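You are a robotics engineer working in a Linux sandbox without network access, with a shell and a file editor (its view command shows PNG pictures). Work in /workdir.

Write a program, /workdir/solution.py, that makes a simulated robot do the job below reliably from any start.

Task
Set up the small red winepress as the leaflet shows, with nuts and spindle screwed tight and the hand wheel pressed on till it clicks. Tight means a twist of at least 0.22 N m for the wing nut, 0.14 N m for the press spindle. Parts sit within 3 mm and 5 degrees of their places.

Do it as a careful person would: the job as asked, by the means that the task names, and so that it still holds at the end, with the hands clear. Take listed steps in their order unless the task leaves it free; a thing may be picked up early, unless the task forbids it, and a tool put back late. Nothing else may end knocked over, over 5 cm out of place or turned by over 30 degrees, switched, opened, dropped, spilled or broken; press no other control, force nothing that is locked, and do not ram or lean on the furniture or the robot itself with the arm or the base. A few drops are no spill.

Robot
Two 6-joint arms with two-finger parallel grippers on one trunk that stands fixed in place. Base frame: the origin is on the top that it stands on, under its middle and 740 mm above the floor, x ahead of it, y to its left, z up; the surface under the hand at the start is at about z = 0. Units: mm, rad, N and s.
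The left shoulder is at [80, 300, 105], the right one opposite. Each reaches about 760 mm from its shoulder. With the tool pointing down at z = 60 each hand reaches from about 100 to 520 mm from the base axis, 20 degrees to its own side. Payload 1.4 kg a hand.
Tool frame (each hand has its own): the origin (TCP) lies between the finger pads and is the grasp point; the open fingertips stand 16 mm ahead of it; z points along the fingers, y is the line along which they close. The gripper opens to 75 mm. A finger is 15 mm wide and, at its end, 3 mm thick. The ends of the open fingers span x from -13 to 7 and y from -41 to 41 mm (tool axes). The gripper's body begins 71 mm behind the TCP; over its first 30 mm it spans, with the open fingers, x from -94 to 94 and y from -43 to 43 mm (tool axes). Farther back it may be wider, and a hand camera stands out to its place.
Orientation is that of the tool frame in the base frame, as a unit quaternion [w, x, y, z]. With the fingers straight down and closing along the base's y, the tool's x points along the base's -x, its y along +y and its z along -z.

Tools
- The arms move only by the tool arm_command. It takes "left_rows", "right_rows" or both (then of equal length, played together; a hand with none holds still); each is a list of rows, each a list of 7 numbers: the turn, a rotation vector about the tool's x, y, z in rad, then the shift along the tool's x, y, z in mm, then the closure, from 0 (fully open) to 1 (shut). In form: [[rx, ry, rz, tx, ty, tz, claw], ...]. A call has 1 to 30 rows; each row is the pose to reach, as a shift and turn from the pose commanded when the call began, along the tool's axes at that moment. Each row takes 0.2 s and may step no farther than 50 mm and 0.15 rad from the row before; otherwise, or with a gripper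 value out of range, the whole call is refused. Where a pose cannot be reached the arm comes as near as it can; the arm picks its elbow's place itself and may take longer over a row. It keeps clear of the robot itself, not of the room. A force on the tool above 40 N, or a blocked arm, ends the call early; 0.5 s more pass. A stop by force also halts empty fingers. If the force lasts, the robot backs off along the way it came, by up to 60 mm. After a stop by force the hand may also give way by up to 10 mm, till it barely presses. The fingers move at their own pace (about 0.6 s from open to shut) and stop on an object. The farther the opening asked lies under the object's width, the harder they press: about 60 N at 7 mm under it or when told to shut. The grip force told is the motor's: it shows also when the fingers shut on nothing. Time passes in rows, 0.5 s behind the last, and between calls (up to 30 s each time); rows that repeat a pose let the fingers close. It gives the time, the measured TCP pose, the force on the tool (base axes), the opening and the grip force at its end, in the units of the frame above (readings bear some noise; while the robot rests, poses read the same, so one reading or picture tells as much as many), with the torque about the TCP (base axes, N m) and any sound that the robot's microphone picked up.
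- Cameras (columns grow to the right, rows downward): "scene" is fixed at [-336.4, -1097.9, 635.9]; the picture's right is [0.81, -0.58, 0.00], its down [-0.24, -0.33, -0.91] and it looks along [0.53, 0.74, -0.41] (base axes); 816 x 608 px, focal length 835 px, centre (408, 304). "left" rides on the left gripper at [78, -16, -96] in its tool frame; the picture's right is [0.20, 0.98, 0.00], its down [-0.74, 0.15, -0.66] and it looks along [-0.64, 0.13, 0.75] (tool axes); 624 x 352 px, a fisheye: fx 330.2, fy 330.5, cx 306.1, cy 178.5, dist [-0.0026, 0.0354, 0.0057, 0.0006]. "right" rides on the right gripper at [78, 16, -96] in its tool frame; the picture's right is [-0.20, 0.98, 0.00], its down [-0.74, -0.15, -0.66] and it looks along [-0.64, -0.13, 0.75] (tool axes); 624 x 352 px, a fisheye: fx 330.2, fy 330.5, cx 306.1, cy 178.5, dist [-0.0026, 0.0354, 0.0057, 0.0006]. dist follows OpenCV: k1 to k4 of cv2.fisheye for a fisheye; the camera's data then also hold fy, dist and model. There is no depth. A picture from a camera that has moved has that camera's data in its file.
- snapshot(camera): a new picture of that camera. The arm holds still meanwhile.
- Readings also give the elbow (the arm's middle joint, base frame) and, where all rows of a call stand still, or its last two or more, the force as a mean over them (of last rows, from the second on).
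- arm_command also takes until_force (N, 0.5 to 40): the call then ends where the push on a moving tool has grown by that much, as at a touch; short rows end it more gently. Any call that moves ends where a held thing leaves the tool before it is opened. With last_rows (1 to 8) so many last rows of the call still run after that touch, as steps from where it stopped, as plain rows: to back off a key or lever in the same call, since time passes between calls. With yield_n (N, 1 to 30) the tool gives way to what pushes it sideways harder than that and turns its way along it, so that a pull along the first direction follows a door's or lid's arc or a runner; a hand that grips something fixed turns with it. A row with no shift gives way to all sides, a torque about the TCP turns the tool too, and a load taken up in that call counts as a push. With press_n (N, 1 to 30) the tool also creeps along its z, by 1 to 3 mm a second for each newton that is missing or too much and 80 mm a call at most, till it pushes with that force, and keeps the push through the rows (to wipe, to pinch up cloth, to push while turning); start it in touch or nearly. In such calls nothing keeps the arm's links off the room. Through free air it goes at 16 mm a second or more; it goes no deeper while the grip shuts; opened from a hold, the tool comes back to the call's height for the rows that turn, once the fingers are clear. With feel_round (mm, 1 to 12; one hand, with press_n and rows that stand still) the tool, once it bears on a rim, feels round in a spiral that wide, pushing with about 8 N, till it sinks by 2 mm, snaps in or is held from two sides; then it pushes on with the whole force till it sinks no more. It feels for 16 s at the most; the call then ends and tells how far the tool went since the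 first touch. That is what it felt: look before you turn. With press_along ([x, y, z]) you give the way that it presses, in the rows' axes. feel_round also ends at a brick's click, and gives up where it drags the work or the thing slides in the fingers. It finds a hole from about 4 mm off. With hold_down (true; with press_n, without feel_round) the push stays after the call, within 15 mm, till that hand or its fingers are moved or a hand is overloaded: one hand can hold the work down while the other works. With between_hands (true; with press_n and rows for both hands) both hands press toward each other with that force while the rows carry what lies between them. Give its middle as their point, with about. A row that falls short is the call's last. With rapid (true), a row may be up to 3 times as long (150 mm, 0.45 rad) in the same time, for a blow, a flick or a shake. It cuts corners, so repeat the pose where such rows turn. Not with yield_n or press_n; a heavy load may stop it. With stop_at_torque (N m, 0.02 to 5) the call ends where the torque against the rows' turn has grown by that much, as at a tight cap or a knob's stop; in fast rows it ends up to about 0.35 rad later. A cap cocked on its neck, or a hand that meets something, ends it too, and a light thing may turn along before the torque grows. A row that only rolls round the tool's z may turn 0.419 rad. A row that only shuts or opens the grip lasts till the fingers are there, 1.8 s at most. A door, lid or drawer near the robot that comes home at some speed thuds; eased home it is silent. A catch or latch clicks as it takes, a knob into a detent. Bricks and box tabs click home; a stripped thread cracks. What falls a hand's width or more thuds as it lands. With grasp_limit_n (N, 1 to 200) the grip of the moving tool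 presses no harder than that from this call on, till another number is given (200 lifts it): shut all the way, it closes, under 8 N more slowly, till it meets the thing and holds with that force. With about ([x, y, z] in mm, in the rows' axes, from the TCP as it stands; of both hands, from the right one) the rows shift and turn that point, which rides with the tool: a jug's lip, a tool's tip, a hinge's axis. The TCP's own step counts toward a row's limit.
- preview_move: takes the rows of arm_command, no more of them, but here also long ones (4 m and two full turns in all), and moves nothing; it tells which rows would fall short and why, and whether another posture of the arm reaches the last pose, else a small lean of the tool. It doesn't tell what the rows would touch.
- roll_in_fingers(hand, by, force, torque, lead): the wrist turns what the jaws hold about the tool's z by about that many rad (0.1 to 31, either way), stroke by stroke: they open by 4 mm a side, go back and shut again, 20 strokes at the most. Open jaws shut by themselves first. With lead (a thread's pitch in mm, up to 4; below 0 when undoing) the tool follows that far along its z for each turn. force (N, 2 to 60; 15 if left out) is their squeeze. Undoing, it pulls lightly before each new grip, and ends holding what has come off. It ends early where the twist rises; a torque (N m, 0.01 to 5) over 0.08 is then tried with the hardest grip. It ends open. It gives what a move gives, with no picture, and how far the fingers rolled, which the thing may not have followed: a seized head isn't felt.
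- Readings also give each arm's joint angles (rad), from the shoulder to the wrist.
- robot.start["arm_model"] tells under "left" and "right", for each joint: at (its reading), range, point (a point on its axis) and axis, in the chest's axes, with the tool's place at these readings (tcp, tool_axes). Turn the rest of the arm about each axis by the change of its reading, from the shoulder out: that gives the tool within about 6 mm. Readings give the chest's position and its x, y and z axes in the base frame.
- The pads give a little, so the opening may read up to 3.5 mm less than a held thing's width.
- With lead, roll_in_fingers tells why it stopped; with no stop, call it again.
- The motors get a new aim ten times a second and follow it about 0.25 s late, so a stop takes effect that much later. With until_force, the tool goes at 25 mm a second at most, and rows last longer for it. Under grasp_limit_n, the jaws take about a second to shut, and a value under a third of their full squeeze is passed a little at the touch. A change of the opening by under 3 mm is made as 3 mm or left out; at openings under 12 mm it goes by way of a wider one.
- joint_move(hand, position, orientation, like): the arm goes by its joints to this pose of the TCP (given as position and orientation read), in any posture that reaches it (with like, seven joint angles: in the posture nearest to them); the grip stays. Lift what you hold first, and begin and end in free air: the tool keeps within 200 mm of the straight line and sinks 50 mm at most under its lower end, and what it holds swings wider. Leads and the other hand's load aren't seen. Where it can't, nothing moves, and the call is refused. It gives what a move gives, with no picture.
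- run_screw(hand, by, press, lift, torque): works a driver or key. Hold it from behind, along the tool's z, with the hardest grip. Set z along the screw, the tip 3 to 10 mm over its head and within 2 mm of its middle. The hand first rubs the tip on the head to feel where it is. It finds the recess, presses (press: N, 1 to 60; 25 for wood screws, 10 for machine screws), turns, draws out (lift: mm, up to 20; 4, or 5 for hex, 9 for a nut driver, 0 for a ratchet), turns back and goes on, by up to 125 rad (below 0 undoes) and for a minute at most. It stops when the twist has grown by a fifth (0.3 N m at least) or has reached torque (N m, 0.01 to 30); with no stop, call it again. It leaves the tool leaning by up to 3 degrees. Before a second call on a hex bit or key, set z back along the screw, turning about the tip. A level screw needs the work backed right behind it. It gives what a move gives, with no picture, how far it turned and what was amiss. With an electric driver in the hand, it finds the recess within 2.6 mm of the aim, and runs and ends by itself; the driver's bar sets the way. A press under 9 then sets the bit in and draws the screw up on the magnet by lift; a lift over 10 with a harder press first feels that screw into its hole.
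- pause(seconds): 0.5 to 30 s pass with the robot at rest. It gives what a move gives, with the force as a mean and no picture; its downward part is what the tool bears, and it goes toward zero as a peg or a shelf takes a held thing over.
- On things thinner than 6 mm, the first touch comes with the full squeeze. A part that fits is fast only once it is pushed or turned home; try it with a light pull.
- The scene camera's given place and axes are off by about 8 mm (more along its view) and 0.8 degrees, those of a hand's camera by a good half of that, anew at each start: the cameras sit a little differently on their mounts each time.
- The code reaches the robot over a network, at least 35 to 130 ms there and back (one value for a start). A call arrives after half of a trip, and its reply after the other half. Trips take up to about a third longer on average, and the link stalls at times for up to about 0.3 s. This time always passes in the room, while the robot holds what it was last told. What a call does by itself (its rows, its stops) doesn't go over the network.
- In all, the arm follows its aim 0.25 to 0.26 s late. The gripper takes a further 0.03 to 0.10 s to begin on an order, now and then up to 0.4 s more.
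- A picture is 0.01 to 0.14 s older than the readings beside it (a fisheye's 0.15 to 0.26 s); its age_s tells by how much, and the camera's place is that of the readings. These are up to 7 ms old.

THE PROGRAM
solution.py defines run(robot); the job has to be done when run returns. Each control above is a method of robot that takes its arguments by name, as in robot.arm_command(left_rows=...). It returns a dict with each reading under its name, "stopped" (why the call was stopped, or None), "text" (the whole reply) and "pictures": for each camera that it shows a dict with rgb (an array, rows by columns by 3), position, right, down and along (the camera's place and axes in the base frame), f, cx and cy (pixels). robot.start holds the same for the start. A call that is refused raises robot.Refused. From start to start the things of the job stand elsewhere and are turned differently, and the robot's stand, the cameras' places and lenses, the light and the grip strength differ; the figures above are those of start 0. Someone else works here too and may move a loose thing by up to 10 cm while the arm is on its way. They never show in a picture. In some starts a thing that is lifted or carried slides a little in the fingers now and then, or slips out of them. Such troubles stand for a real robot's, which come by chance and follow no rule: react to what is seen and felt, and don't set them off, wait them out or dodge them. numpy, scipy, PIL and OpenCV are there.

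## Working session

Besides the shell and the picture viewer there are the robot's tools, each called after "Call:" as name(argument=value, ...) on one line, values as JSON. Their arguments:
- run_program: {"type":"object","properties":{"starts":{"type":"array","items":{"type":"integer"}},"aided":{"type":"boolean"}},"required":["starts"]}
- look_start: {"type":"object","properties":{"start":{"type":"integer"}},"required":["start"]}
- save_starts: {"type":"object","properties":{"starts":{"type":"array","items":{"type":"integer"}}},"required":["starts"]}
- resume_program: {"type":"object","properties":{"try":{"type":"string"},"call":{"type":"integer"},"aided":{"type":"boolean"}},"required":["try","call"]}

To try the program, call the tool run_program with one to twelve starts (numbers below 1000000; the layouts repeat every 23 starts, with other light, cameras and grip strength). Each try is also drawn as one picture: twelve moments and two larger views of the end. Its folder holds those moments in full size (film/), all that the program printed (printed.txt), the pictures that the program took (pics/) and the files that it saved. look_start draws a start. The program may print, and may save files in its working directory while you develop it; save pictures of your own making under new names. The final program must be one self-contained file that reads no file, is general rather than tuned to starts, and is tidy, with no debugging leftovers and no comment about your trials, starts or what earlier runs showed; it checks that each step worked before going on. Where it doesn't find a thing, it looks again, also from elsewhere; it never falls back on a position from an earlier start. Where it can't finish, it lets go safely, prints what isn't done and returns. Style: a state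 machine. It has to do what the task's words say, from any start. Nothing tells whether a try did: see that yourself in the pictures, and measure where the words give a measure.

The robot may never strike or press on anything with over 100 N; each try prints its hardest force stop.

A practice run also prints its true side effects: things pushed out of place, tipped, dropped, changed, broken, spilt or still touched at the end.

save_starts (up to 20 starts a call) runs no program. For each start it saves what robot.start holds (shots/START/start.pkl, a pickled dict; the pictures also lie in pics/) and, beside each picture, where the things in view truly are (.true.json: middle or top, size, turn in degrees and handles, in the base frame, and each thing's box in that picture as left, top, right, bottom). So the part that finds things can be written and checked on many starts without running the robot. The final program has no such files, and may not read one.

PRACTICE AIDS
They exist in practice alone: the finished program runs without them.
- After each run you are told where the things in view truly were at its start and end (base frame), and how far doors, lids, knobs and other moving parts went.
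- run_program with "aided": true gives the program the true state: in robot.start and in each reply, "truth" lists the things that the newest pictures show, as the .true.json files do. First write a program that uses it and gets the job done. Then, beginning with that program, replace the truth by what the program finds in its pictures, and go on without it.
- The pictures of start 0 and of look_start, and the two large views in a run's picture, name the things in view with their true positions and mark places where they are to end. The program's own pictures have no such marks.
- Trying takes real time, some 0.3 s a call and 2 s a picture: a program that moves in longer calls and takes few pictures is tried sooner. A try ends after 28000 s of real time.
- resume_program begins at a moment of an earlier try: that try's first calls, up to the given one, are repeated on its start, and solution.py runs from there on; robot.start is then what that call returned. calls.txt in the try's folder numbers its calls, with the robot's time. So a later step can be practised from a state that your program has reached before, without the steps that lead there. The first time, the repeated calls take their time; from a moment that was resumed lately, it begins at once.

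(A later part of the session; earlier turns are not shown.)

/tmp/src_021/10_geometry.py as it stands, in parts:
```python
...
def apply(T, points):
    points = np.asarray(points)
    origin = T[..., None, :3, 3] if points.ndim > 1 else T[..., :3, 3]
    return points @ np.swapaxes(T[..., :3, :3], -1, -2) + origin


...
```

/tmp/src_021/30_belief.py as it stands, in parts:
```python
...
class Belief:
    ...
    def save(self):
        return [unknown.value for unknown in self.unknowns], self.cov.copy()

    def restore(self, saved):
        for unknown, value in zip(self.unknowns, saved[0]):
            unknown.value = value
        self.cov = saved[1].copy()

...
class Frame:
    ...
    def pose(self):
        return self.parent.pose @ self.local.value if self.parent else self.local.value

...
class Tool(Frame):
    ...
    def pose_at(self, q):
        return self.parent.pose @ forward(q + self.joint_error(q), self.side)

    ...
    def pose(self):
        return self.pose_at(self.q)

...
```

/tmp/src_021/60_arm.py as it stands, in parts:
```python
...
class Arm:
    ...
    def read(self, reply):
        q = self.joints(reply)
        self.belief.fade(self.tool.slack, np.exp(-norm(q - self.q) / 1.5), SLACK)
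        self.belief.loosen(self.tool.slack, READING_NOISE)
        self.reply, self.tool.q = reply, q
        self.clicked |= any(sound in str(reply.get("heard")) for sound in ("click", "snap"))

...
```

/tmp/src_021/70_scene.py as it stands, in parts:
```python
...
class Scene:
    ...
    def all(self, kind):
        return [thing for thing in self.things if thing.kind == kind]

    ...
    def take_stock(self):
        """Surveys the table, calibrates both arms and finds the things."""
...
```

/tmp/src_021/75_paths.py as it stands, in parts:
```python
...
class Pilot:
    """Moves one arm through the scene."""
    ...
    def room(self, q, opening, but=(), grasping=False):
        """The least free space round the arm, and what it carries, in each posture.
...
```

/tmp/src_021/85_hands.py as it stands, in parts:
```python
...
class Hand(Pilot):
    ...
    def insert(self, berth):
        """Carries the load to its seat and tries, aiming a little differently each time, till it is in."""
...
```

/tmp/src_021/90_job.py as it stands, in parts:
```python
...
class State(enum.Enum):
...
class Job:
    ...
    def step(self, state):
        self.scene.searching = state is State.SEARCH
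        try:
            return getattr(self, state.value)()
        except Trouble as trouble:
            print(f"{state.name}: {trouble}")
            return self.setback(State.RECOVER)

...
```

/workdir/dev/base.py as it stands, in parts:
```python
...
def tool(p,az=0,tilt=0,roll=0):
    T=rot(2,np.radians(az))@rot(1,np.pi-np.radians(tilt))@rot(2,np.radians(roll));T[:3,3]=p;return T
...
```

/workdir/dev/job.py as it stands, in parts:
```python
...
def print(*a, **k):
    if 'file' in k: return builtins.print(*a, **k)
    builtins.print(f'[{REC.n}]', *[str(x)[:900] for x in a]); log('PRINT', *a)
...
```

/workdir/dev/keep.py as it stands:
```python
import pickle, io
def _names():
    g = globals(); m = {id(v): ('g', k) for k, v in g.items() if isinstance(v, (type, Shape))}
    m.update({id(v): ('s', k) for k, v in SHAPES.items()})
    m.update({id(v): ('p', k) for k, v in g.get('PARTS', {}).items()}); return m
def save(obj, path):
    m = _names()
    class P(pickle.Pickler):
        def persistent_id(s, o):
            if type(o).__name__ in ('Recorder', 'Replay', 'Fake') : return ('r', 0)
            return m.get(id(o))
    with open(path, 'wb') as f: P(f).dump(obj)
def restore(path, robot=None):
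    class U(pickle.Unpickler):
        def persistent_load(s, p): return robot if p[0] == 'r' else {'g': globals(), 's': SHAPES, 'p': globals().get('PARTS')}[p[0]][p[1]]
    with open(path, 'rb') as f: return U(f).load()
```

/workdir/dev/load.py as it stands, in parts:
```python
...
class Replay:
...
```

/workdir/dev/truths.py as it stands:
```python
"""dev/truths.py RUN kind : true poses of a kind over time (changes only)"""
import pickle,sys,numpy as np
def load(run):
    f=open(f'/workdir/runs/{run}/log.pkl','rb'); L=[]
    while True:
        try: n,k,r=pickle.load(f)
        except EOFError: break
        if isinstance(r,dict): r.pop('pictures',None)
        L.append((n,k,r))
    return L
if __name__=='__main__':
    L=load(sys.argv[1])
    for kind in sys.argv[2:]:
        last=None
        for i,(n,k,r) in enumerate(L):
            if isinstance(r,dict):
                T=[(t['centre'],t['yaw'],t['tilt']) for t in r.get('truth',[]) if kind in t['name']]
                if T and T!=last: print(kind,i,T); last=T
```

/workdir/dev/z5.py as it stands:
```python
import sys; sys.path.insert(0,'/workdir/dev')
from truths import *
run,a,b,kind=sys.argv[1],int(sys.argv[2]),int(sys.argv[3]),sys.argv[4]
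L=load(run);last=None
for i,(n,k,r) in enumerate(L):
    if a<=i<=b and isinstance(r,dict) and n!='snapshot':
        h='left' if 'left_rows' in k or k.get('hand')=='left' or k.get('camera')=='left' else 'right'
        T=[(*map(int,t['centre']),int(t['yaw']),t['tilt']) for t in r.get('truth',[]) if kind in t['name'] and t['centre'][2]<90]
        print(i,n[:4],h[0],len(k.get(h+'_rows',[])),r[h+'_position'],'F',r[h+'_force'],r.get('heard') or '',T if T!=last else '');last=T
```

```bash
cd /workdir; cat src/20_shapes.py
```

```text
# ---------------------------------------------------------------------------
# Shapes of the parts and of the gripper
# ---------------------------------------------------------------------------

def polygon(radius, z, corners, at=(0, 0)):
    """A level regular polygon. Up to eight corners, the radius is that of its flats."""
    a = (np.arange(corners) + 0.5) * 2 * np.pi / corners
    r = radius / np.cos(np.pi / corners) if corners <= 8 else radius
    return np.c_[at[0] + r * np.cos(a), at[1] + r * np.sin(a), np.full(corners, float(z))]


def rectangle(a, b, z, at=(0, 0)):
    return np.array([(a, b, z), (-a, b, z), (-a, -b, z), (a, -b, z)], float) + [*at, 0]


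class Shape:
    """A rigid body: triangles that hide things, edges that show, solids to keep clear of."""

    def __init__(self):
        self.triangles = np.zeros((0, 3, 3))
        self.ends = np.zeros((0, 2, 3))
        self.normals = np.zeros((0, 2, 3))
        self.sharp = np.zeros(0, bool)
        self.solids = []

    def middle(self):
        return (self.ends.min((0, 1)) + self.ends.max((0, 1))) / 2

    def radius(self):
        return norm(self.ends - self.middle).max()

    def skin(self):
        """Points spread evenly over the surface."""
        a, b, c = np.swapaxes(self.triangles, 0, 1)
        areas = np.cumsum(norm(np.cross(b - a, c - a)))
        faces = np.searchsorted(areas, (np.arange(150) + 0.5) / 150 * areas[-1])
        return np.einsum("pk,pkd->pd", np.random.default_rng(0).dirichlet([1, 1, 1], 150), self.triangles[faces])

    def add_edges(self, a, b, n1, n2, sharp):
        self.ends = np.r_[self.ends, np.stack([a, b], 1)]
        self.normals = np.r_[self.normals, np.stack([n1 + 0 * a, n2 + 0 * a], 1)]
        self.sharp = np.r_[self.sharp, sharp | np.zeros(len(a), bool)]

    def loft(self, rings, closed=False, T=np.eye(4), unseen=()):
        """Skins a stack of rings; the last joins the first if closed, else both get a lid."""
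        rings = apply(T, np.array(rings, float))
        if closed:
            low, high = rings, np.roll(rings, -1, 0)
        else:
            first, last = (0 * ring + ring.mean(0) for ring in rings[[0, -1]])
            low, high = np.r_[[first], rings], np.r_[rings, [last]]
        low_next, high_next = np.roll(low, -1, 1), np.roll(high, -1, 1)
        normals = unit(np.cross(high_next - low, high - low_next))
        faces = np.r_[np.stack([low, low_next, high_next], 2), np.stack([low, high_next, high], 2)]
        faces = faces.reshape(-1, 3, 3)
        areas = norm(np.cross(faces[:, 1] - faces[:, 0], faces[:, 2] - faces[:, 0]))
        self.triangles = np.r_[self.triangles, faces[areas > 1e-6]]
        for k, ring in enumerate(rings):
            n1, n2 = normals[[k - 1, k] if closed else [k, k + 1]]
            if k not in unseen:
                self.add_edges(ring, np.roll(ring, -1, 0), n1, n2, (n1 * n2).sum(1) < 0.85)
        for a, b, n1 in zip(low, high, normals):
            n2 = np.roll(n1, 1, 0)
            if np.ptp(n1, axis=0).max() > 0.05:
                self.add_edges(a, b, n1, n2, (n1 * n2).sum(1) < 0.85)
        return self

    def lathe(self, profile, corners=24, at=(0, 0), closed=False, unseen=()):
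        self.loft([polygon(r, z, corners, at) for r, z in profile], closed, unseen=unseen)
        return self

    def box(self, a, b, z0, z1, at=(0, 0), T=np.eye(4)):
        self.loft([rectangle(a, b, z0, at), rectangle(a, b, z1, at)], T=T)
        return self.brick(a, b, z0, z1, at, T)

    def mark(self, ring, T=np.eye(4)):
        """A line on a face that looks up, such as the rim of a hole."""
        ring = apply(T, ring)
        self.add_edges(ring, np.roll(ring, -1, 0), T[:3, 2], T[:3, 2], True)
        return self

    def brick(self, a, b, z0, z1, at=(0, 0), T=np.eye(4)):
        self.solids.append((inv(T @ shift(*at, (z0 + z1) / 2)), np.array([a, b, (z1 - z0) / 2]), None))
        return self

    def tube(self, r0, r1, z0, z1, at=(0, 0)):
        r0 = r0 or -r1
        half = np.array([r1 - r0, z1 - z0]) / 2
        self.solids.append((inv(shift(*at, (z0 + z1) / 2)), half, (r0 + r1) / 2))
        return self

    def distance(self, points):
        """Signed distance of points, in the shape's frame, from its solids."""
        nearest = np.inf
        for into, half, radius in self.solids:
            p = points @ into[:3, :3].T + into[:3, 3]
            if radius is not None:
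                p = np.stack([np.hypot(p[..., 0], p[..., 1]) - radius, p[..., 2]], -1)
            out = np.abs(p) - half
            nearest = np.minimum(nearest, norm(np.maximum(out, 0)) + np.minimum(out.max(-1), 0))
        return nearest


POST_Y, SHOULDER_Z, STUD_TOP = 90.0, 166.3, 192.0
TRAY_FLOOR, PLATE_TOP, BOARD_TOP, WEB_TOP = 56.0, 60.0, 6.0, 9.0
BEAKER_SPOT, SPOT_TOP = (-90.0, -90.0), 7.0
SLOT_RADIUS, RING_HEIGHT, STAVE_LENGTH = 47.4, 22.0, 90.0
HOOP_SKIRT, YOKE_HEIGHT, PLUNGER_HEIGHT, PARCEL_HEIGHT = 13.0, 14.0, 66.0, 36.0
SHANK_LENGTH, HEX_TOP, PEG_TOP = 48.1, 64.2, 78.0
LEAFLET_LEAN = turn(1, -60 * DEG)
RACK_PLACES = [shift(x, y, 6.0) for x in (-64.5, -21.5, 21.5, 64.5) for y in (-29.25, 29.25)]


def make_press():
    press = Shape().lathe([(78, 52), (78, 66), (74, 66), (74, TRAY_FLOOR)], 48)
    press.lathe([(37.4, TRAY_FLOOR), (37.4, PLATE_TOP)], 8)
    press.tube(0, 78, 0, TRAY_FLOOR).tube(74, 78, 52, 66).box(15, 103, 33, 48)
    for y in (-POST_Y, POST_Y):
        press.lathe([(7.4, 48), (7.4, SHOULDER_Z), (4, SHOULDER_Z), (4, STUD_TOP)], 20, (0, y))
        press.tube(0, 7.4, 48, SHOULDER_Z, (0, y)).tube(0, 4, SHOULDER_Z, STUD_TOP, (0, y))
    press.box(15, 8.6, 51, 63, (93, 0), turn(2, -135 * DEG))
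    press.box(96.6, 115.6, 0, BOARD_TOP, (-27, -8))
    for radius in (28.5, 30.5):
        press.mark(polygon(radius, BOARD_TOP, 32, BEAKER_SPOT))
    return press


def make_ring():
    ring = Shape().lathe([(56.6, 0), (56.6, RING_HEIGHT), (38, RING_HEIGHT), (38, 0)], 8, closed=True)
    for k in range(8):
        ring.mark(rectangle(6.3, 13.3, RING_HEIGHT, (SLOT_RADIUS, 0)), turn(2, k * np.pi / 4))
    return ring.tube(39, 59, 0, RING_HEIGHT)


def make_hoop():
    profile = [(57.9, 0), (57.9, 17), (42.9, 17), (42.9, HOOP_SKIRT), (54.5, HOOP_SKIRT), (54.5, 0)]
    return Shape().lathe(profile, 8, closed=True, unseen=(3, 4, 5)).tube(44, 60, 0, 17)


def make_plunger():
    profile = [(36.5, 0), (36.5, 10.9), (13.95, 11.9), (13.95, 63.5), (13.3, 64), (13.85, 64), (13.85, PLUNGER_HEIGHT)]
    return Shape().lathe(profile, 32, unseen=(4, 5)).tube(0, 36.5, 0, 11).tube(0, 14, 0, PLUNGER_HEIGHT)


def make_yoke():
    yoke = Shape().box(104.7, 13.9, 0, YOKE_HEIGHT).mark(polygon(7.9, YOKE_HEIGHT, 16))
    for x in (-POST_Y, POST_Y):
        yoke.mark(polygon(4.9, YOKE_HEIGHT, 16, (x, 0)))
    return yoke


def make_nut():
    nut = Shape().lathe([(8.4, 0), (8.4, 11.1), (4.2, 11.1), (4.2, 0)], 20, closed=True)
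    wing = np.array([(7.3, 3), (18.8, 8.4), (18.8, 21.8), (12, 21.8), (7.3, 11.6)])
    for angle in (0, np.pi):
        faces = [np.c_[wing, np.full(5, side)] for side in (-1.8, 1.8)]
        nut.loft(faces, T=turn(2, angle) @ turn(0, np.pi / 2))
    return nut.tube(0, 8.4, 0, 11.1).brick(18.8, 1.8, 7, 21.8)


def make_spindle():
    spindle = Shape().lathe([(6.9, 0), (6.9, SHANK_LENGTH)], 20).tube(0, 7, 0, PEG_TOP)
    spindle.lathe([(13, SHANK_LENGTH), (13, HEX_TOP)], 6).tube(0, 14, SHANK_LENGTH, HEX_TOP)
    return spindle.lathe([(4, HEX_TOP), (4, PEG_TOP - 1)], 20)


def make_wheel():
    profile = [(29, 2), (29, 12), (25, 14), (23, WEB_TOP), (11, WEB_TOP), (9, 14), (5.3, 14), (5.3, 0)]
    return Shape().lathe(profile, 32, closed=True, unseen=(7,)).tube(0, 29, 0, 13)


def make_rack(stave_places=()):
    rack = Shape().box(85.9, 54, 0, 25.7)
    for place in stave_places:
        rack.box(6, 13, 20, STAVE_LENGTH, T=place)
    return rack


SHAPES = {
    "press": make_press(),
    "ring": make_ring(),
    "hoop": make_hoop(),
    "yoke": make_yoke(),
    "nut": make_nut(),
    "spindle": make_spindle(),
    "wheel": make_wheel(),
    "stave": Shape().loft([rectangle(3.6, 10.6, 0), rectangle(6, 13, 2.4), rectangle(6, 13, STAVE_LENGTH)])
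                    .brick(6, 13, 0, STAVE_LENGTH),
    "beaker": Shape().lathe([(25.5, 0), (27.1, 40), (24, 40), (22, 4)], 32, unseen=(3,)).tube(0, 26.5, 0, 40),
    "parcel": Shape().lathe([(25.4, 0), (29.1, 7.6), (29.2, 28.4), (25.4, PARCEL_HEIGHT)])
                     .tube(0, 29, 0, PARCEL_HEIGHT),
    "plunger": make_plunger(),
    "block": Shape().box(26.8, 26.8, 0, 34).mark(polygon(8, 34, 16)),
    "rack": make_rack(),
    "leaflet": Shape().box(168, 211, -3, 0, (168, 0), LEAFLET_LEAN).brick(168, 211, -40, 0, (168, 0), LEAFLET_LEAN),
}

FINGER_SECTIONS = ((-71, -65, -8, 4.5, 25), (-60, -65, 7, 5, 25), (-51, -64.8, 6.5, 3.35, 24.4),
                   (-10.5, -28.8, 6.5, 0.8, 7.6), (16, -5.1, 6.5, -0.1, 2.9))


def make_finger(side, sections, grown=0.0):
    """Sections along the tool's z give the finger's back, front, inner and outer faces."""
    rings = np.array([[(front + grown, outer + grown, z), (0.6 * back if z < 16 else back, outer + grown, z),
                       (back - grown, inner - grown, z), (front + grown, inner - grown, z)]
                      for z, back, front, inner, outer in sections], float) * [1, side, 1]
    rings[-1, :, 2] += grown
    return Shape().loft(rings[:, ::side], unseen=(0,))


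FINGERS = {side: make_finger(side, FINGER_SECTIONS[2:]) for side in (1, -1)}
THICK_FINGERS = {side: make_finger(side, FINGER_SECTIONS, 1.5) for side in (1, -1)}
GRIPPER_BODY = Shape().box(45, 70, -100, -62, (-36, 0))


def gripper_triangles(opening):
    fingers = [THICK_FINGERS[side].triangles + [0, side * opening / 2, 0] for side in (1, -1)]
    return np.concatenate([GRIPPER_BODY.triangles, *fingers])


def make_finger_balls():
    """Balls (x, y, z, radius) on the faces of the finger on the +y side, with the gripper shut."""
    sections = np.array(FINGER_SECTIONS)
    balls = []
    for z in (16, 10, 3, -4, -11, -20, -30, -40, -51, -61, -70):
        _, _, front, inner, outer = (np.interp(z, sections[:, 0], column) for column in sections.T)
        back = np.interp(z, (-68, -10.5, 16), (-94, -28.8, -5))
        for x in np.linspace(back, front, int((front - back) / 11) + 2):
            balls += [(x, y, z, max(0, -z) / 30) for y in (inner, outer)]
    return np.array(balls)


FINGER_BALLS = make_finger_balls()
HAND_BALLS = np.array([(x, y, -80, 17) for x in (-76, -44, -12) for y in (-30, 0, 30)]
                      + [(-44, 0, z, 38) for z in (-110, -140, -170)] + [(20, 0, -118, 14), (50, 0, -108, 14)])
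CAMERA_BALL = np.array([82, -16, -101, 23])
LINK_BALLS = {1: np.array([(0, 0, z, 48) for z in (130, 200, 264)]),
              2: np.array([(-30, 0, 25, 48)] + [(-60, 0, z, 36) for z in (70, 115, 160, 205)]),
              3: np.array([(0, 0, 0, 48), (-30, 0, 40, 42), (-58, 0, 74, 42)])}
UPPER_ARM = Shape().tube(0, 57, -40, 280)
STAND = Shape().tube(0, 52, 0, 800)
for base_y in (-300, 300):
    STAND.tube(0, 58, 0, 150, (60, base_y)).brick(38, 102, 0, 10, (50, base_y))
```

```bash
cd /workdir; export OMP_NUM_THREADS=1 OPENBLAS_NUM_THREADS=1; python3 dev/final.py 021_start2 021_start4 021_start8 021_start12 021_start15 021_start16 021_start17; python3 dev/z5.py 021_start5 168 182 "oak stave"; grep -n "^\[1[678][0-9]\]" runs/021_start5/dev.txt | cut -c1-220
```

```text
021_start2 axis [353. 240.] yaw -0.0: beaker 0.0,-1.0,z27 | ring 0.0,0.0,z67 | parcel 2.0,2.0,z79 | hoop -1.0,-1.0,z141 | plunger -2.0,-1.0,z130 | yoke 0.0,1.0,z173 | spindle 0.0,1.0,z203 | 
021_start4 axis [ 303. -110.] yaw 0.0: beaker -1.0,0.0,z27 | ring 0.0,0.0,z67 | parcel 0.0,1.0,z79 | hoop 0.0,1.0,z141 | plunger -1.0,-1.0,z130 | yoke 0.0,-1.0,z173 | spindle -42.0,-349.0,z12,t83 | 
021_start8 axis [ 353. -110.] yaw 0.0: beaker 0.0,2.0,z27 | ring 0.0,0.0,z67 | parcel 0.0,2.0,z79 | hoop 1.0,-1.0,z141 | plunger 0.0,0.0,z130 | yoke -1.0,-1.0,z173 | spindle 112.0,-189.0,z12,t83 | 
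021_start12 axis [ 353. -110.] yaw 0.0: beaker 0.0,0.0,z27 | ring 0.0,0.0,z67 | parcel 0.0,1.0,z79 | hoop -1.0,-1.0,z141 | plunger -2.0,-2.0,z130 | yoke 0.0,0.0,z173 | spindle -195.0,-330.0,z12,t83 | 
021_start15 axis [353. 240.] yaw 0.0: beaker 1.0,0.0,z27 | ring -1.0,0.0,z67 | parcel 0.0,-1.0,z79 | hoop -1.0,0.0,z141 | plunger -2.0,0.0,z130 | yoke 0.0,0.0,z173 | 
021_start16 axis [ 303. -110.] yaw -0.0: beaker -1.0,0.0,z27 | ring 0.0,0.0,z67 | parcel -1.0,1.0,z79 | hoop 0.0,1.0,z141 | plunger -1.0,-1.0,z130 | yoke 0.0,-1.0,z173 | spindle 180.0,-273.0,z12,t83 | 
021_start17 axis [ 353. -110.] yaw -0.0: beaker 1.0,1.0,z27 | ring 0.0,0.0,z67 | parcel 0.0,0.0,z79 | hoop 1.0,1.0,z141 | plunger 0.0,1.0,z130 | yoke 0.0,-1.0,z173 | spindle -8.0,-190.0,z12,t83 | 
169 arm_ r 2 [381.1, -132.0, 203.5] F [0.7, 0.4, -0.3]  [(201, 243, 51, -51, 0), (228, 210, 51, -51, 0), (282, 143, 51, -51, 0), (246, 280, 51, -51, 0), (273, 247, 51, -51, 0), (300, 213, 51, -51, 0), (327, 180, 51, -51, 0)]
170 arm_ r 17 [226.2, 204.7, 145.0] F [0.1, 1.8, 0.4]  
172 arm_ r 9 [225.0, 205.2, 110.1] F [1.4, 0.3, 0.6]  
174 arm_ r 9 [224.4, 207.6, 97.9] F [1.3, 1.9, 1.0]  
175 arm_ r 18 [223.7, 208.9, 97.9] F [-0.3, 0.4, 0.2]  
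176 arm_ r 2 [223.3, 209.0, 97.8] F [0.1, 0.6, 0.6]  
177 arm_ r 2 [223.8, 208.8, 97.7] F [0.5, 1.0, 1.5]  [(201, 243, 51, -51, 0), (227, 210, 51, -51, 0), (282, 143, 51, -51, 0), (245, 280, 51, -51, 0), (273, 247, 51, -51, 0), (300, 213, 51, -51, 0), (327, 180, 51, -51, 0)]
178 arm_ r 10 [224.7, 206.6, 122.8] F [-0.4, -1.6, -0.4]  [(200, 243, 51, -51, 0), (227, 208, 76, -51, 1), (282, 143, 51, -51, 0), (245, 280, 51, -51, 0), (272, 246, 51, -51, 0), (300, 213, 51, -51, 0), (327, 180, 51, -51, 0)]
180 arm_ r 23 [400.7, -169.0, 169.7] F [1.4, -0.6, 0.6]  [(225, 176, 51, -37, 0), (332, 95, 51, -37, 6), (260, 222, 51, -37, 0), (295, 196, 51, -37, 0), (329, 170, 51, -37, 0), (363, 144, 51, -37, 0)]
182 arm_ r 8 [398.0, -165.1, 162.8] F [1.2, 0.2, 1.2]  
78:[162]   lined (2.8 -0.8 27.0 | -0.1 -0.6 -0.1) want (0.0 0.0 25.5 | 0.0 0.0 0.0) F [ 0.8  0.4 -1.4]
79:[163]   guided (0.8 -0.7 14.5 | -0.0 0.0 0.0) want (0.0 0.0 16.0 | 0.0 0.0 0.0) F [ 0.9  1.1 -0.6] open 24.8
80:[164]   guided (0.8 -0.7 9.2 | -0.1 -0.6 -0.0) want (0.8 -0.7 3.0 | 0.0 0.0 0.0) F [ 1.  -0.8  4.6] open 24.8
81:[164]   try_seat True [0. 0.]
82:[166]   let go
83:[166] CHECK stave t 444 real 1371 cpu 111
84:[168]  examine stave sup 0.84 moved (-0.4 -0.9 -10.3 | -0.3 -0.5 -0.2) tool (0.3 -0.4 0.3 | 0.1 0.1 0.1)
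85:[168]   sits (0.0 0.0 0.0 | -0.0 0.0 0.0) ([386.0, -127.0, 101.0], -135.0, 0)
86:[168] ADVANCE stave t 448 real 1376 cpu 111
87:[168] CHOOSE stave t 448 real 1376 cpu 111
88:[168]  plan stave right cost 2.3 w 12 pitch 35 spot False seat (-47.4 0.0 0.0 | 0.0 0.0 180.0)
89:[168] FETCH stave t 448 real 1381 cpu 115
90:[171]  examine stave sup 0.87 moved (0.3 -0.1 0.0 | -0.1 -0.0 -0.2) tool (-1.2 -0.5 -1.2 | -0.2 -0.0 -0.0)
91:[173]  examine stave sup 0.76 moved (0.1 0.0 -0.0 | -0.1 -0.1 0.2) tool (0.4 0.4 -0.7 | -0.1 0.1 -0.0)
92:[179]  examine stave sup 1.00 moved (-0.3 -0.3 -0.7 | -0.5 0.2 0.0) tool (-0.0 2.1 -1.7 | -0.3 -0.1 -0.2)
93:[179]   took True right open 11.1 w 12 pitch 35 grip 50.0
94:[179] INSERT stave t 479 real 1418 cpu 119
95:[181]  examine stave sup 0.88 moved (0.5 1.5 1.3 | 1.1 -0.3 -0.1) tool (0.5 -0.2 -0.7 | 0.1 0.3 0.0)
96:[183]  examine stave sup 0.90 moved (-0.1 -0.2 -0.0 | -0.1 0.0 -0.0) tool (0.0 0.4 0.3 | -0.2 0.0 0.0)
97:[187]   lined (-1.9 -0.1 24.5 | -0.0 0.3 0.2) want (0.0 0.0 25.5 | 0.0 0.0 0.0) F [-0.4  0.1 -0.2]
98:[188]   guided (-1.0 -1.6 12.2 | -0.6 0.4 -0.0) want (0.0 0.0 16.0 | 0.0 0.0 0.0) F [-1.4  0.2 -1.9] open 11.1
99:[189]   guided (-0.6 -2.0 0.2 | -0.0 0.1 -0.0) want (-1.0 -1.6 3.0 | 0.0 0.0 0.0) F [-0.5  0.3 -0.9] open 11.1
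100:[189]   try_seat True [0. 0.]
```

```bash
cd /workdir; export OMP_NUM_THREADS=1 OPENBLAS_NUM_THREADS=1; cat dev/truths.py | head -30; cat > dev/z12.py <<'E'
# commanded TCP path of a call
import sys; sys.path.insert(0,'/workdir/dev')
from truths import *
from scipy.spatial.transform import Rotation as Ro
run,c=sys.argv[1],int(sys.argv[2])
L=load(run); n,k,r=L[c]; h='left' if 'left_rows' in k else 'right'
p=[x[2] for x in L[:c] if isinstance(x[2],dict) and h+'_position' in x[2]][-1]
w,x,y,z=p[h+'_orientation']; R=Ro.from_quat([x,y,z,w]); P=np.array(p[h+'_position'])
for row in k[h+'_rows'][:int(sys.argv[3])]:
    print((R.apply(row[3:6])).round(1), np.degrees(R.apply(row[:3])).round(1))
E
python3 dev/z12.py 021_start5 180 14; echo; python3 dev/z5.py 021_start16 130 137 "oak stave";  python3 dev/z12.py 021_start16 135 12
```

```text
"""dev/truths.py RUN kind : true poses of a kind over time (changes only)"""
import pickle,sys,numpy as np
def load(run):
    f=open(f'/workdir/runs/{run}/log.pkl','rb'); L=[]
    while True:
        try: n,k,r=pickle.load(f)
        except EOFError: break
        if isinstance(r,dict): r.pop('pictures',None)
        L.append((n,k,r))
    return L
if __name__=='__main__':
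    L=load(sys.argv[1])
    for kind in sys.argv[2:]:
        last=None
        for i,(n,k,r) in enumerate(L):
            if isinstance(r,dict):
                T=[(t['centre'],t['yaw'],t['tilt']) for t in r.get('truth',[]) if kind in t['name']]
                if T and T!=last: print(kind,i,T); last=T
[ 1.5 -2.1  4.3] [-0.6  0.1 -0.1]
[ 1.5 -2.4 20.3] [-0.6  0.2 -0. ]
[ 19.3 -20.   48.8] [-0.3 -0.3  2.7]
[ 42.7 -44.9  49. ] [-3.7  0.1  6.4]
[ 65.6 -68.6  56.1] [-5.6  0.1 10.2]
[ 87.2 -93.4  63.5] [-7.1 -0.1 14.2]
[ 107.2 -119.4   70.9] [-8.3 -0.3 18.3]
[ 125.7 -146.4   78.5] [-9.2 -0.9 22.6]
[ 142.4 -174.3   86.3] [-9.9 -1.7 27. ]
[ 157.  -202.3   94. ] [-10.2  -2.9  31.3]
[ 169.3 -229.9  101.7] [-10.3  -4.5  35.6]
[ 179.4 -256.8  109.4] [-10.2  -6.6  39.7]
[ 187.4 -283.   117.1] [-10.1  -9.1  43.7]
[ 193.4 -308.1  125.1] [-10.  -12.   47.4]

130 arm_ l 8 [283.6, 227.1, 87.7] F [0.0, -1.0, 0.9]  [(200, 285, 51, -65, 0), (218, 246, 51, -65, 0), (236, 207, 51, -65, 0), (254, 168, 51, -65, 0), (253, 309, 51, -65, 0), (271, 270, 51, -65, 0), (289, 231, 51, -65, 0), (307, 192, 51, -65, 0)]
131 arm_ l 2 [283.7, 227.4, 87.8] F [-0.7, 0.2, 0.1]  
132 arm_ l 2 [283.8, 227.5, 87.8] F [0.4, 0.6, 0.4]  [(200, 285, 51, -65, 0), (218, 246, 51, -65, 0), (236, 207, 51, -65, 0), (254, 168, 51, -65, 0), (253, 309, 51, -65, 0), (271, 270, 51, -65, 0), (288, 231, 51, -65, 0), (307, 192, 51, -65, 0)]
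133 arm_ l 9 [284.6, 228.0, 114.9] F [0.1, -0.1, -1.6]  [(200, 285, 51, -65, 0), (218, 246, 51, -65, 0), (236, 207, 51, -65, 0), (254, 168, 51, -65, 0), (252, 309, 51, -65, 0), (270, 270, 51, -65, 0), (289, 231, 78, -65, 0), (307, 192, 51, -65, 0)]
135 arm_ l 20 [331.8, -73.5, 175.0] F [1.2, -2.5, 1.2]  [(212, 277, 51, -71, 0), (226, 236, 51, -71, 0), (241, 196, 51, -71, 0), (255, 155, 51, -71, 0), (268, 292, 51, -71, 6), (282, 252, 51, -71, 6), (309, 175, 51, -71, 0)]
137 arm_ l 8 [332.5, -73.3, 170.4] F [0.3, -0.7, 0.4]  
[0.8 1.  8.7] [0.2 0.5 0.2]
[  8.3 -11.3  30.1] [ 0.1  1.3 -3.3]
[ 22.5 -32.5  43.8] [-0.1  1.6 -9.2]
[ 35.4 -55.   55.7] [ -0.3   1.8 -15.1]
[ 46.6 -78.6  65.9] [ -0.4   2.  -21. ]
[  56.  -103.2   74.1] [ -0.6   2.1 -26.9]
[  63.5 -128.6   80.6] [ -0.7   2.1 -32.8]
[  68.8 -154.6   85.3] [ -0.8   2.  -38.6]
[  71.9 -180.9   88.2] [ -0.9   1.9 -44.5]
[  72.7 -207.3   89.4] [ -1.    1.6 -50.4]
[  71.1 -233.5   89. ] [ -1.1   1.3 -56.3]
[  67.1 -259.3   86.9] [ -1.2   0.9 -62.2]
```

```bash
cd /workdir; cat dev/z9.py dev/load.py; cat dev/job.py | head -120; ls runs/021_start16/ck | head -50 | tr '\n' ' '
```

```text
# replay a run from a checkpoint with its own source; dump the inputs of every locate
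import sys,os
src=sys.argv[1]
exec(open('/workdir/dev/load.py').read().replace('/workdir/src/',src+'/'))
run,n,stop=sys.argv[2],int(sys.argv[3]),int(sys.argv[4])
R=Replay(run,stop)
for _ in range(n): next(R.it);R.n+=1
job,state,_,_=restore(f'/workdir/runs/{run}/ck/{n:04d}.pkl',R)
for a in job.scene.arms: a.robot=R
L=[x[:2] for x in readlog(run)]
_loc=Scene.locate
def loc(s,thing,top,rests,least):
    os.makedirs('/workdir/v/loc',exist_ok=True)
    save((s,thing,top.pictures,top.grid[0,0,:2],top.grid[-1,-1,:2]),f'/workdir/v/loc/{run}_{R.n}.pkl')
    _loc(s,thing,top,rests,least);print(R.n,thing.kind,thing.found,thing.middle,flush=True)
Scene.locate=loc
dev=open(f'/workdir/runs/{run}/dev.txt').read().split('\n')
drops=[int(l[1:l.index(']')]) for l in dev if 'dropped on purpose' in l]
_send=Arm.send
def send(s,aims,**k):
    if R.n+2 in drops and s.held:
        s.read(R.arm_command());s.forget_aim();s.claw=1;_send(s,[s.aim]*2);raise Trouble('dropped')
    _send(s,aims,**k)
Arm.send=send
try:
    while state is not State.DONE:
        try: state=getattr(job,state.value)()
        except Trouble as t: print(R.n,t);state=job.setback(State.RECOVER)
except Replay.End as e: print('end',e)
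import glob, pickle, sys, time
for _f in sorted(glob.glob('/workdir/src/*.py')): exec(compile(open(_f).read(), _f, 'exec'))
np.set_printoptions(precision=2, suppress=True, linewidth=200)
def readlog(run):
    run = '/workdir/runs/' + run
    with open(run + '/log.pkl', 'rb') as f:
        while True:
            try: n, k, r = pickle.load(f)
            except Exception: return
            if isinstance(r, dict):
                for p in (r.get('pictures') or {}).values(): p['rgb'] = cv2.imdecode(p['rgb'], 1)
            yield n, k, r
def crop(im, cx, cy, w, h, z, lab='', gain=1.0):
    M = np.float32([[z, 0, -(cx - w / 2) * z + (z - 1) / 2], [0, z, -(cy - h / 2) * z + (z - 1) / 2]])
    o = cv2.warpAffine(im, M, (int(w * z), int(h * z)), flags=cv2.INTER_CUBIC)
    if gain != 1: o = (255 * (o / 255.) ** (1 / gain)).astype(np.uint8)
    o = np.ascontiguousarray(o[..., ::-1]); cv2.putText(o, str(lab), (3, 16), 0, .55, (0, 255, 255), 2); return o
def grid(ims, cols, out='/workdir/v/a.png', scale=1):
    h = max(i.shape[0] for i in ims); w = max(i.shape[1] for i in ims); rows = -(-len(ims) // cols); S = np.zeros((rows * h, cols * w, 3), np.uint8)
    for k, i in enumerate(ims): r, c = divmod(k, cols); S[r * h:r * h + i.shape[0], c * w:c * w + i.shape[1]] = i
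    cv2.imwrite(out, S if scale == 1 else cv2.resize(S, None, fx=scale, fy=scale, interpolation=cv2.INTER_AREA))
class Replay:
    class Refused(Exception): pass
    class End(BaseException): pass
    def __init__(s, run, stop=1e9):
        s.it = readlog(run); s.start = next(s.it)[2]; s.truth = {}; s.n = 0; s.stop = stop; s.note(s.start)
    def note(s, r):
        for t in r.get('truth') or []: s.truth[(t['name'].split()[-1], *t['centre'][:2])] = t
    def __getattr__(s, name):
        if name.startswith('__'): raise AttributeError(name)
        def call(**k):
            s.n += 1
            n, k0, r = next(s.it, (None,) * 3)
            if n != name or s.n > s.stop: raise s.End(f'call {s.n}: {name} vs {n}')
            if isinstance(r, str): raise s.Refused(r)
            s.note(r); return r
        return call
def draw(pic, items, z=2, gain=1.2, box=None, lab=''):
    x0, y0, w, h = box or (0, 0, *pic.size); im = crop(pic.rgb, x0 + w / 2, y0 + h / 2, w, h, z, lab, gain)
    for i, (sh, T) in enumerate(items):
        P, *_ = outline(sh, T, 5 / z / 330); P = apply(T, P); P = P[pic.inside(pic.project(P))]
        for j, (o, U) in enumerate(items):
            if j != i: P = P[~hidden(P, apply(U, o.triangles))]
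        for u, v in (pic.project(P) - [x0, y0] + .5) * z - .5: cv2.rectangle(im, (int(u), int(v)), (int(u) + 1, int(v) + (z > 2)), (0, 255, 0), -1)
    return im
def items(sc, pic):
    into = inv(pic.eye.pose); M = inv(pic.eye.local.value)
    return [(t.shape, into @ t.pose) for t in sc.things if t.known] + [(FINGERS[s], M @ shift(y=s * pic.opening / 2)) for s in (1, -1)]
exec(open('/workdir/dev/keep.py').read())
# dev tail: logs, checkpoints, resume
import glob, traceback, json
CFG = json.load(open(os.environ.get('CFG', '/workdir/dev/cfg.json'))); json.dump(CFG, open('cfg.json', 'w'))
def _wrap(cls, name, after):
    f = getattr(cls, name)
    def g(s, *a, **k):
        r = f(s, *a, **k); after(s, r, *a, **k); return r
    setattr(cls, name, g)
def _rel(b, t): return fmt(inv(b.frame) @ t.pose @ inv(b.turned))
def _F(arm): return np.array(arm.reply[arm.hand + '_force'])
_wrap(Hand, 'line_up', lambda s, r, b, p: log('  lined', _rel(b, s.arm.held), 'want', fmt(p[:6]), 'F', _F(s.arm)))
_wrap(Hand, 'guide', lambda s, r, b, a, k: log('  guided', _rel(b, s.arm.held), 'want', fmt(k[-1][:6]), 'F', _F(s.arm), 'open', s.arm.opening))
_wrap(Hand, 'try_seat', lambda s, r, b, aim: log('  try_seat', r, aim[:2]))
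_wrap(Hand, 'take', lambda s, r, t, tw, h: log('  took', r, s.arm.hand, 'open', s.arm.opening, 'w', h.width, 'pitch', round(h.pitch / DEG), 'grip', s.arm.reply[s.arm.hand + '_grip_force']))
_wrap(Hand, 'let_go', lambda s, r, p: log('  let go'))
def _turned(s, r, angles, **k):
    log(f'   turn rows {len(angles)} got {(s.held_at-s.bearing)/DEG:.0f} twist {s.arm.twist:.2f} open {s.arm.opening:.1f} z {s.thing.pose[2,3]:.1f}', 'F', _F(s.arm), 'drift', (s.arm.pose - s.screwed(s.held_at - s.bearing) @ s.held[0])[:3, 3])
_wrap(Screwing, 'turn_through', _turned)
_wrap(Screwing, 'take_hold', lambda s, r: log(f'  stroke {s.strokes} grip {s.grip} at {(s.held_at-s.low)/DEG:.0f} open {s.arm.opening:.1f} twist {s.arm.twist:.2f}', truth(s.thing.kind, s.thing.middle)))
_read = Arm.read
KEYS = set()
def _read2(s, r):
    _read(s, r)
    new = set(r) - KEYS; KEYS.update(r)
    odd = [k for k in r if not k.startswith(('left_', 'right_', 'chest', 'left joints', 'right joints')) and k not in ('t', 'text', 'stopped', 'pictures', 'truth', 'stops so far')]
    if odd: log('   reply', {k: r[k] for k in odd})
Arm.read = _read2
def _now(job): return max(a.reply['t'] for a in job.scene.arms)
import builtins
def print(*a, **k):
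    if 'file' in k: return builtins.print(*a, **k)
    builtins.print(f'[{REC.n}]', *[str(x)[:900] for x in a]); log('PRINT', *a)
def dev_run(job, state):
    t0 = time.time()
    while state is not State.DONE:
        if state is State.CHOOSE or state is State.CLICK or (state is State.GRIP_THREAD and job.screwing is None):
            os.makedirs('ck', exist_ok=True); save((job, state, REC.n, REC.last), f'ck/{REC.n:04d}.pkl')
            if job.kind in CFG.get('stop_after', []) and not job.todo[job.kind]: state = State.FINISH
        if state not in (State.GRIP_THREAD, State.RUN_DOWN):
            log(state.name, job.kind, f't {_now(job):.0f} real {time.time()-t0:.0f} cpu {time.process_time():.0f}')
        was = state
        state = job.step(state)
        if was is State.CHOOSE and state is State.FETCH:
            p = job.plan; log(f' plan {job.kind} {p.hand.arm.hand} cost {p.cost:.1f} w {p.hold.width} pitch {p.hold.pitch/DEG:.0f} spot {p.spot is not None} seat', fmt(job.seat))
        if was is State.CHECK and job.thing and job.berth:
            log('  sits', _rel(job.berth, job.thing), truth(job.kind, job.thing.middle))
        if job.setbacks > CFG.get('patience', 99) and state is not State.DONE and was is not State.FINISH: state = State.FINISH
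    print('left', [k for k, v in job.todo.items() if v])
    print(f'calls {REC.n} t {_now(job):.0f} real {time.time()-t0:.0f} cpu {time.process_time():.0f}')
def _mark(r): return (r.get('t'), str(r.get('left_joint angles')), str(r.get('right_joint angles')))
_put = Recorder.put
def _put2(s, name, k, r):
    _put(s, name, k, r)
    if isinstance(r, dict): s.last = _mark(r)
Recorder.put = _put2
def run(robot):
    robot = Recorder(robot)
    try:
        if robot.start.get('t', 1) > 0.5:
            job, state, robot.n, _ = restore('/workdir/runs/' + CFG['resume'][str(START)], robot)
            for a in job.scene.arms: a.robot = robot
        else: job, state = Job(robot), State.SURVEY
        dev_run(job, state)
    except Exception:
        print('CRASH', traceback.format_exc()[-500:])
# drops on purpose, to practise the recovery
DROPS = [tuple(d) for d in CFG.get('drops', {}).get(str(START), [])]; COUNT = {}
_insert = Hand.insert
def _insert2(s, berth):
    arm = s.arm; kind = arm.held.kind; COUNT[kind] = COUNT.get(kind, 0) + 1
    d = [d for d in DROPS if d[0] == kind and d[1] == COUNT[kind]]
    if not d: return _insert(s, berth)
    robot = arm.robot
    class Dropper:
        Refused = robot.Refused
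        def __getattr__(_, n): return getattr(robot, n)
        def arm_command(_, **k):
            rows = k[arm.hand + '_rows']
            if len(rows) < 14: return robot.arm_command(**k)
            rows = rows[:min(d[0][2], len(rows) - 6) + 2]
            for r in rows[-3:]: r[6] = 0.0
            arm.robot = robot; arm.read(robot.arm_command(**{arm.hand + '_rows': rows})); arm.forget_aim(); arm.grip(0)
            raise Trouble('dropped on purpose')
    arm.robot = Dropper()
    try: _insert(s, berth)
    finally: arm.robot = robot
Hand.insert = _insert2
_locate = Scene.locate
def _locate2(s, thing, top, rests, least):
    _locate(s, thing, top, rests, least)
    if len(rests) > 1 or thing.missed_at: log(' locate', thing.kind, thing.found, thing.middle, 'z axis', thing.pose[:3, 2], truth(thing.kind, thing.middle))
Scene.locate = _locate2
0046.pkl 0079.pkl 0102.pkl 0123.pkl 0148.pkl 0211.pkl 0233.pkl 0257.pkl 0270.pkl 0282.pkl 0350.pkl 0457.pkl 0528.pkl 0553.pkl 0621.pkl 0645.pkl 0687.pkl 0700.pkl 0721.pkl 0744.pkl 0757.pkl 0821.pkl 0885.pkl 0956.pkl 1018.pkl 1087.pkl 1113.pkl 1137.pkl 1162.pkl 1182.pkl 1210.pkl 1380.pkl 1400.pkl 1575.pkl 1601.pkl 1625.pkl 1718.pkl 1731.pkl 1751.pkl 1764.pkl 
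```

```bash
cd /workdir; export OMP_NUM_THREADS=1 OPENBLAS_NUM_THREADS=1; cat > dev/rp.py <<'E'
# generic replay: exec'd by a script that defines patches in PATCH(); args SRC RUN ck stop
import sys,os
src=sys.argv[1]
exec(open('/workdir/dev/load.py').read().replace('/workdir/src/',src+'/'))
run,n,stop=sys.argv[2],int(sys.argv[3]),int(sys.argv[4])
R=Replay(run,stop)
for _ in range(n): next(R.it);R.n+=1
job,state,_,_=restore(f'/workdir/runs/{run}/ck/{n:04d}.pkl',R)
for a in job.scene.arms: a.robot=R
sc=job.scene
def go():
    global state
    try:
        while state is not State.DONE: state=job.step(state)
    except Replay.End as e: print('end',e)
E
cat > dev/z13.py <<'E'
exec(open('/workdir/dev/rp.py').read())
_run=Pilot.run
def run_(s,path,free=True):
    if s.arm.held:
        print(R.n,'rooms',s.room(np.r_[[s.arm.q],path],s.arm.opening).round())
        print((s.arm.tool.pose_at(path)@s.arm.held.local.value)[:8,:3,3].round())
        print([ (t.pose[:3,3].round().tolist(),t.known) for t in sc.all('stave')])
    _run(s,path,free)
Pilot.run=run_
go()
E
timeout 500 python3 dev/z13.py /tmp/src_021 021_start16 123 136
```

```text
134 rooms [ 8. 17. 26. 28. 28. 28. 28. 28. 28. 28. 28. 28. 28. 28. 28. 28. 28. 28. 28. 28. 28. 28. 28. 28. 28. 28. 28. 28. 28. 28. 28. 28. 28. 28. 28. 28. 28. 28. 28. 28. 28. 23. 17. 11.]
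[[285. 234.  43.]
 [285. 234.  52.]
 [285. 234.  61.]
 [290. 227.  66.]
 [294. 220.  71.]
 [299. 213.  75.]
 [303. 206.  80.]
 [308. 198.  84.]]
[([177.0, 327.0, 6.0], True), ([230.0, 351.0, 6.0], True), ([195.0, 287.0, 6.0], True), ([248.0, 312.0, 6.0], True), ([213.0, 248.0, 6.0], True), ([266.0, 273.0, 6.0], True), ([231.0, 209.0, 6.0], True), ([285.0, 234.0, 34.0], True)]
end call 137: arm_command vs arm_command
```

```bash
cd /workdir; export OMP_NUM_THREADS=1 OPENBLAS_NUM_THREADS=1; cat dev/t17.py dev/z10.py dev/keep.py; ls v/*.scene v/loc; ls runs | tr '\n' ' '; df -h /workdir | tail -1
```

```text
exec(open('/workdir/dev/load.py').read())
_loc=Scene.locate;_G=Guess.__init__;ALL=[]
def gi(s,*a): _G(s,*a);ALL.append(s)
Guess.__init__=gi
def loc(s,t,top,rests,m):
    ALL.clear();_loc(s,t,top,rests,m);r=t.known;s.top=top
    L=sorted(ALL,key=lambda g:-g.merit);LOG.append(f"{t.kind[:4]} {L[0].merit:.2f}/{max([g.merit for g in L if norm(g.middle-L[0].middle)>25]+[-1]):.2f}"+('' if r else ' MISSING'));return r
Scene.locate=loc
for run in sys.argv[1:]:
    LOG=[];r=Replay(run);sc=Scene(r);t0=time.time();sc.take_stock();top=sc.top;del sc.top
    print(run,f'{time.time()-t0:.0f}s',', '.join(LOG))
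    tot=np.zeros(top.grid.shape[:2]+(4,),np.float32)+1e-3
    for p,w,c,wt in top.layers(0): tot[w]+=np.dstack([c*wt[...,None]**3,wt**3])
    im=np.uint8((tot[...,:3]/tot[...,3:]).clip(0,255));im[np.abs(sc.bench.inset(top.grid))<1.2]=(255,0,255);im=im[::-1,::-1,::-1].copy()
    px=lambda P:(int((AREA[1,1]-P[1])/2),int((AREA[1,0]-P[0])/2))
    for t in sc.things:
        if t.known:
            for a,b in apply(t.pose,t.shape.ends.reshape(-1,3)).reshape(-1,2,3): cv2.line(im,px(a),px(b),(0,200,0),1)
    cv2.imwrite(f'/tmp/top_{run}.png',im); save(sc,f'/workdir/v/{run}.scene')
exec(open('/workdir/dev/load.py').read())
for f in sys.argv[1:]:
    sc,thing,pics,lo,hi=restore(f'/workdir/v/loc/{f}.pkl');sc.searching=True
    top=TopView(pics,np.array([lo,hi+1]));G=[];_g=Guess.__init__
    def g(s,*a,**k): _g(s,*a,**k);G.append(s)
    Guess.__init__=g;t0=time.time()
    sc.locate(thing,top,RESTS[thing.kind],0.15);Guess.__init__=_g
    print(f,thing.kind,thing.found,thing.middle,thing.pose[:3,2],f'{time.time()-t0:.0f}s')
    for s in sorted(G,key=lambda s:-s.merit)[:4]: print('   ',s.middle,s.pose[:3,2],f'merit {s.merit:.2f} sup {s.support:.2f}',s.tint)
import pickle, io
def _names():
    g = globals(); m = {id(v): ('g', k) for k, v in g.items() if isinstance(v, (type, Shape))}
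    m.update({id(v): ('s', k) for k, v in SHAPES.items()})
    m.update({id(v): ('p', k) for k, v in g.get('PARTS', {}).items()}); return m
def save(obj, path):
    m = _names()
    class P(pickle.Pickler):
        def persistent_id(s, o):
            if type(o).__name__ in ('Recorder', 'Replay', 'Fake') : return ('r', 0)
            return m.get(id(o))
    with open(path, 'wb') as f: P(f).dump(obj)
def restore(path, robot=None):
    class U(pickle.Unpickler):
        def persistent_load(s, p): return robot if p[0] == 'r' else {'g': globals(), 's': SHAPES, 'p': globals().get('PARTS')}[p[0]][p[1]]
    with open(path, 'rb') as f: return U(f).load()
v/008_start1.scene
v/008_start10.scene
v/008_start13.scene
v/008_start14.scene
v/008_start21.scene
v/008_start40.scene
v/014_start10.scene
v/014_start15.scene
v/014_start2.scene
v/014_start21.scene
v/014_start40.scene
v/014_start6.scene
v/015_start0.scene
v/015_start2.scene
v/015_start21.scene
v/015_start6.scene
v/018_start0.scene
v/018_start13.scene
v/019_start11.scene

v/loc:
019_start2_165.pkl
019_start2_221.pkl
019_start4_302.pkl
019_start4_316.pkl
019_start4_356.pkl
019_start4_374.pkl
019_start4_391.pkl
019_start4_406.pkl
019_start8_142.pkl
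002_start1 004_start1 005_start1 006_start10 006_start3 007_start0 007_start13 007_start2 007_start21 007_start6 008_start1 008_start10 008_start13 008_start14 008_start21 008_start40 009_start1 009_start21 009_start40 010_start21 011_start21 012_start21 013_start21 014_start10 014_start15 014_start2 014_start21 014_start40 014_start6 015_start0 015_start2 015_start21 015_start6 016_start21 017_start2 017_start21 017_start6 018_start0 018_start1 018_start13 018_start21 018_start3 018_start5 018_start7 018_start9 019_start10 019_start11 019_start12 019_start14 019_start2 019_start4 019_start6 019_start8 020_start10 020_start11 020_start12 020_start14 020_start15 020_start16 020_start17 020_start2 020_start4 020_start5 020_start6 020_start8 021_start10 021_start11 021_start12 021_start14 021_start15 021_start16 021_start17 021_start2 021_start4 021_start5 021_start6 021_start8 /dev/vda        252G   11G   71G  13% /
```

```bash
cd /workdir; export OMP_NUM_THREADS=1 OPENBLAS_NUM_THREADS=1; mkdir -p v/sv; cat > dev/sv.py <<'E'
# dump the calibrated survey of runs
exec(open('/workdir/dev/load.py').read())
class Stop(Exception): pass
def loc(s,t,top,*a):
    save((s,top.pictures,r.truth),f'/workdir/v/sv/{run}.pkl'); raise Stop
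Scene.locate=loc
for run in sys.argv[1:]:
    r=Replay(run);sc=Scene(r);t0=time.time()
    try: sc.take_stock()
    except Stop: print(run,f'{time.time()-t0:.0f}s',flush=True)
    except BaseException as e: print(run,'ERR',e)
E
(timeout 560 python3 dev/sv.py 021_start16 021_start2 021_start4 021_start8 021_start10 020_start6 020_start11 018_start0 018_start1 018_start13 020_start16 &  timeout 560 python3 dev/sv.py 021_start5 021_start12 021_start15 021_start17 020_start14 018_start21 018_start3 018_start7 018_start9 018_start5; wait); du -sh v/sv
```

```text
021_start16 12s
021_start5 12s
021_start12 12s
021_start2 13s
021_start15 12s
021_start4 12s
021_start17 12s
021_start8 12s
021_start10 11s
1.1G	v/svTraceback (most recent call last):
  File "/workdir/dev/sv.py", line 8, in <module>
    r=Replay(run);sc=Scene(r);t0=time.time()
  File "<string>", line 26, in __init__
  File "<string>", line 6, in readlog
FileNotFoundError: [Errno 2] No such file or directory: '/workdir/runs/020_start14/log.pkl'
Traceback (most recent call last):
  File "/workdir/dev/sv.py", line 8, in <module>
    r=Replay(run);sc=Scene(r);t0=time.time()
  File "<string>", line 26, in __init__
  File "<string>", line 6, in readlog
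FileNotFoundError: [Errno 2] No such file or directory: '/workdir/runs/020_start6/log.pkl'
```

```bash
cd /workdir; export OMP_NUM_THREADS=1 OPENBLAS_NUM_THREADS=1; ls runs/*/log.pkl | cut -d/ -f2 | tr '\n' ' '; ls runs/021_start6 runs/021_start11; (timeout 560 python3 dev/sv.py 019_start6 019_start11 018_start0 018_start1 018_start13  &  timeout 560 python3 dev/sv.py 019_start14 018_start21 018_start3 018_start7 018_start9 018_start5; wait) 2>&1 | tail -12; du -sh v/sv
```

```text
004_start1 005_start1 006_start10 006_start3 007_start0 007_start13 007_start2 007_start21 007_start6 008_start1 008_start10 008_start13 008_start14 008_start21 008_start40 009_start1 009_start21 009_start40 010_start21 011_start21 012_start21 013_start21 014_start10 014_start15 014_start2 014_start21 014_start40 014_start6 015_start0 015_start2 015_start21 015_start6 016_start21 017_start2 017_start21 017_start6 018_start0 018_start1 018_start13 018_start21 018_start3 018_start5 018_start7 018_start9 019_start10 019_start11 019_start12 019_start14 019_start2 019_start4 019_start6 019_start8 021_start10 021_start11 021_start12 021_start14 021_start15 021_start16 021_start17 021_start2 021_start4 021_start5 021_start6 021_start8 runs/021_start11:
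cfg.json
dev.txt
log.pkl
pics
printed.txt
solution.py

runs/021_start6:
cfg.json
ck
dev.txt
log.pkl
pics
printed.txt
solution.py
019_start6 12s
019_start14 13s
019_start11 12s
018_start21 13s
018_start0 13s
018_start3 13s
018_start1 13s
018_start7 13s
018_start13 13s
018_start9 13s
018_start5 13s
2.4G	v/sv
```

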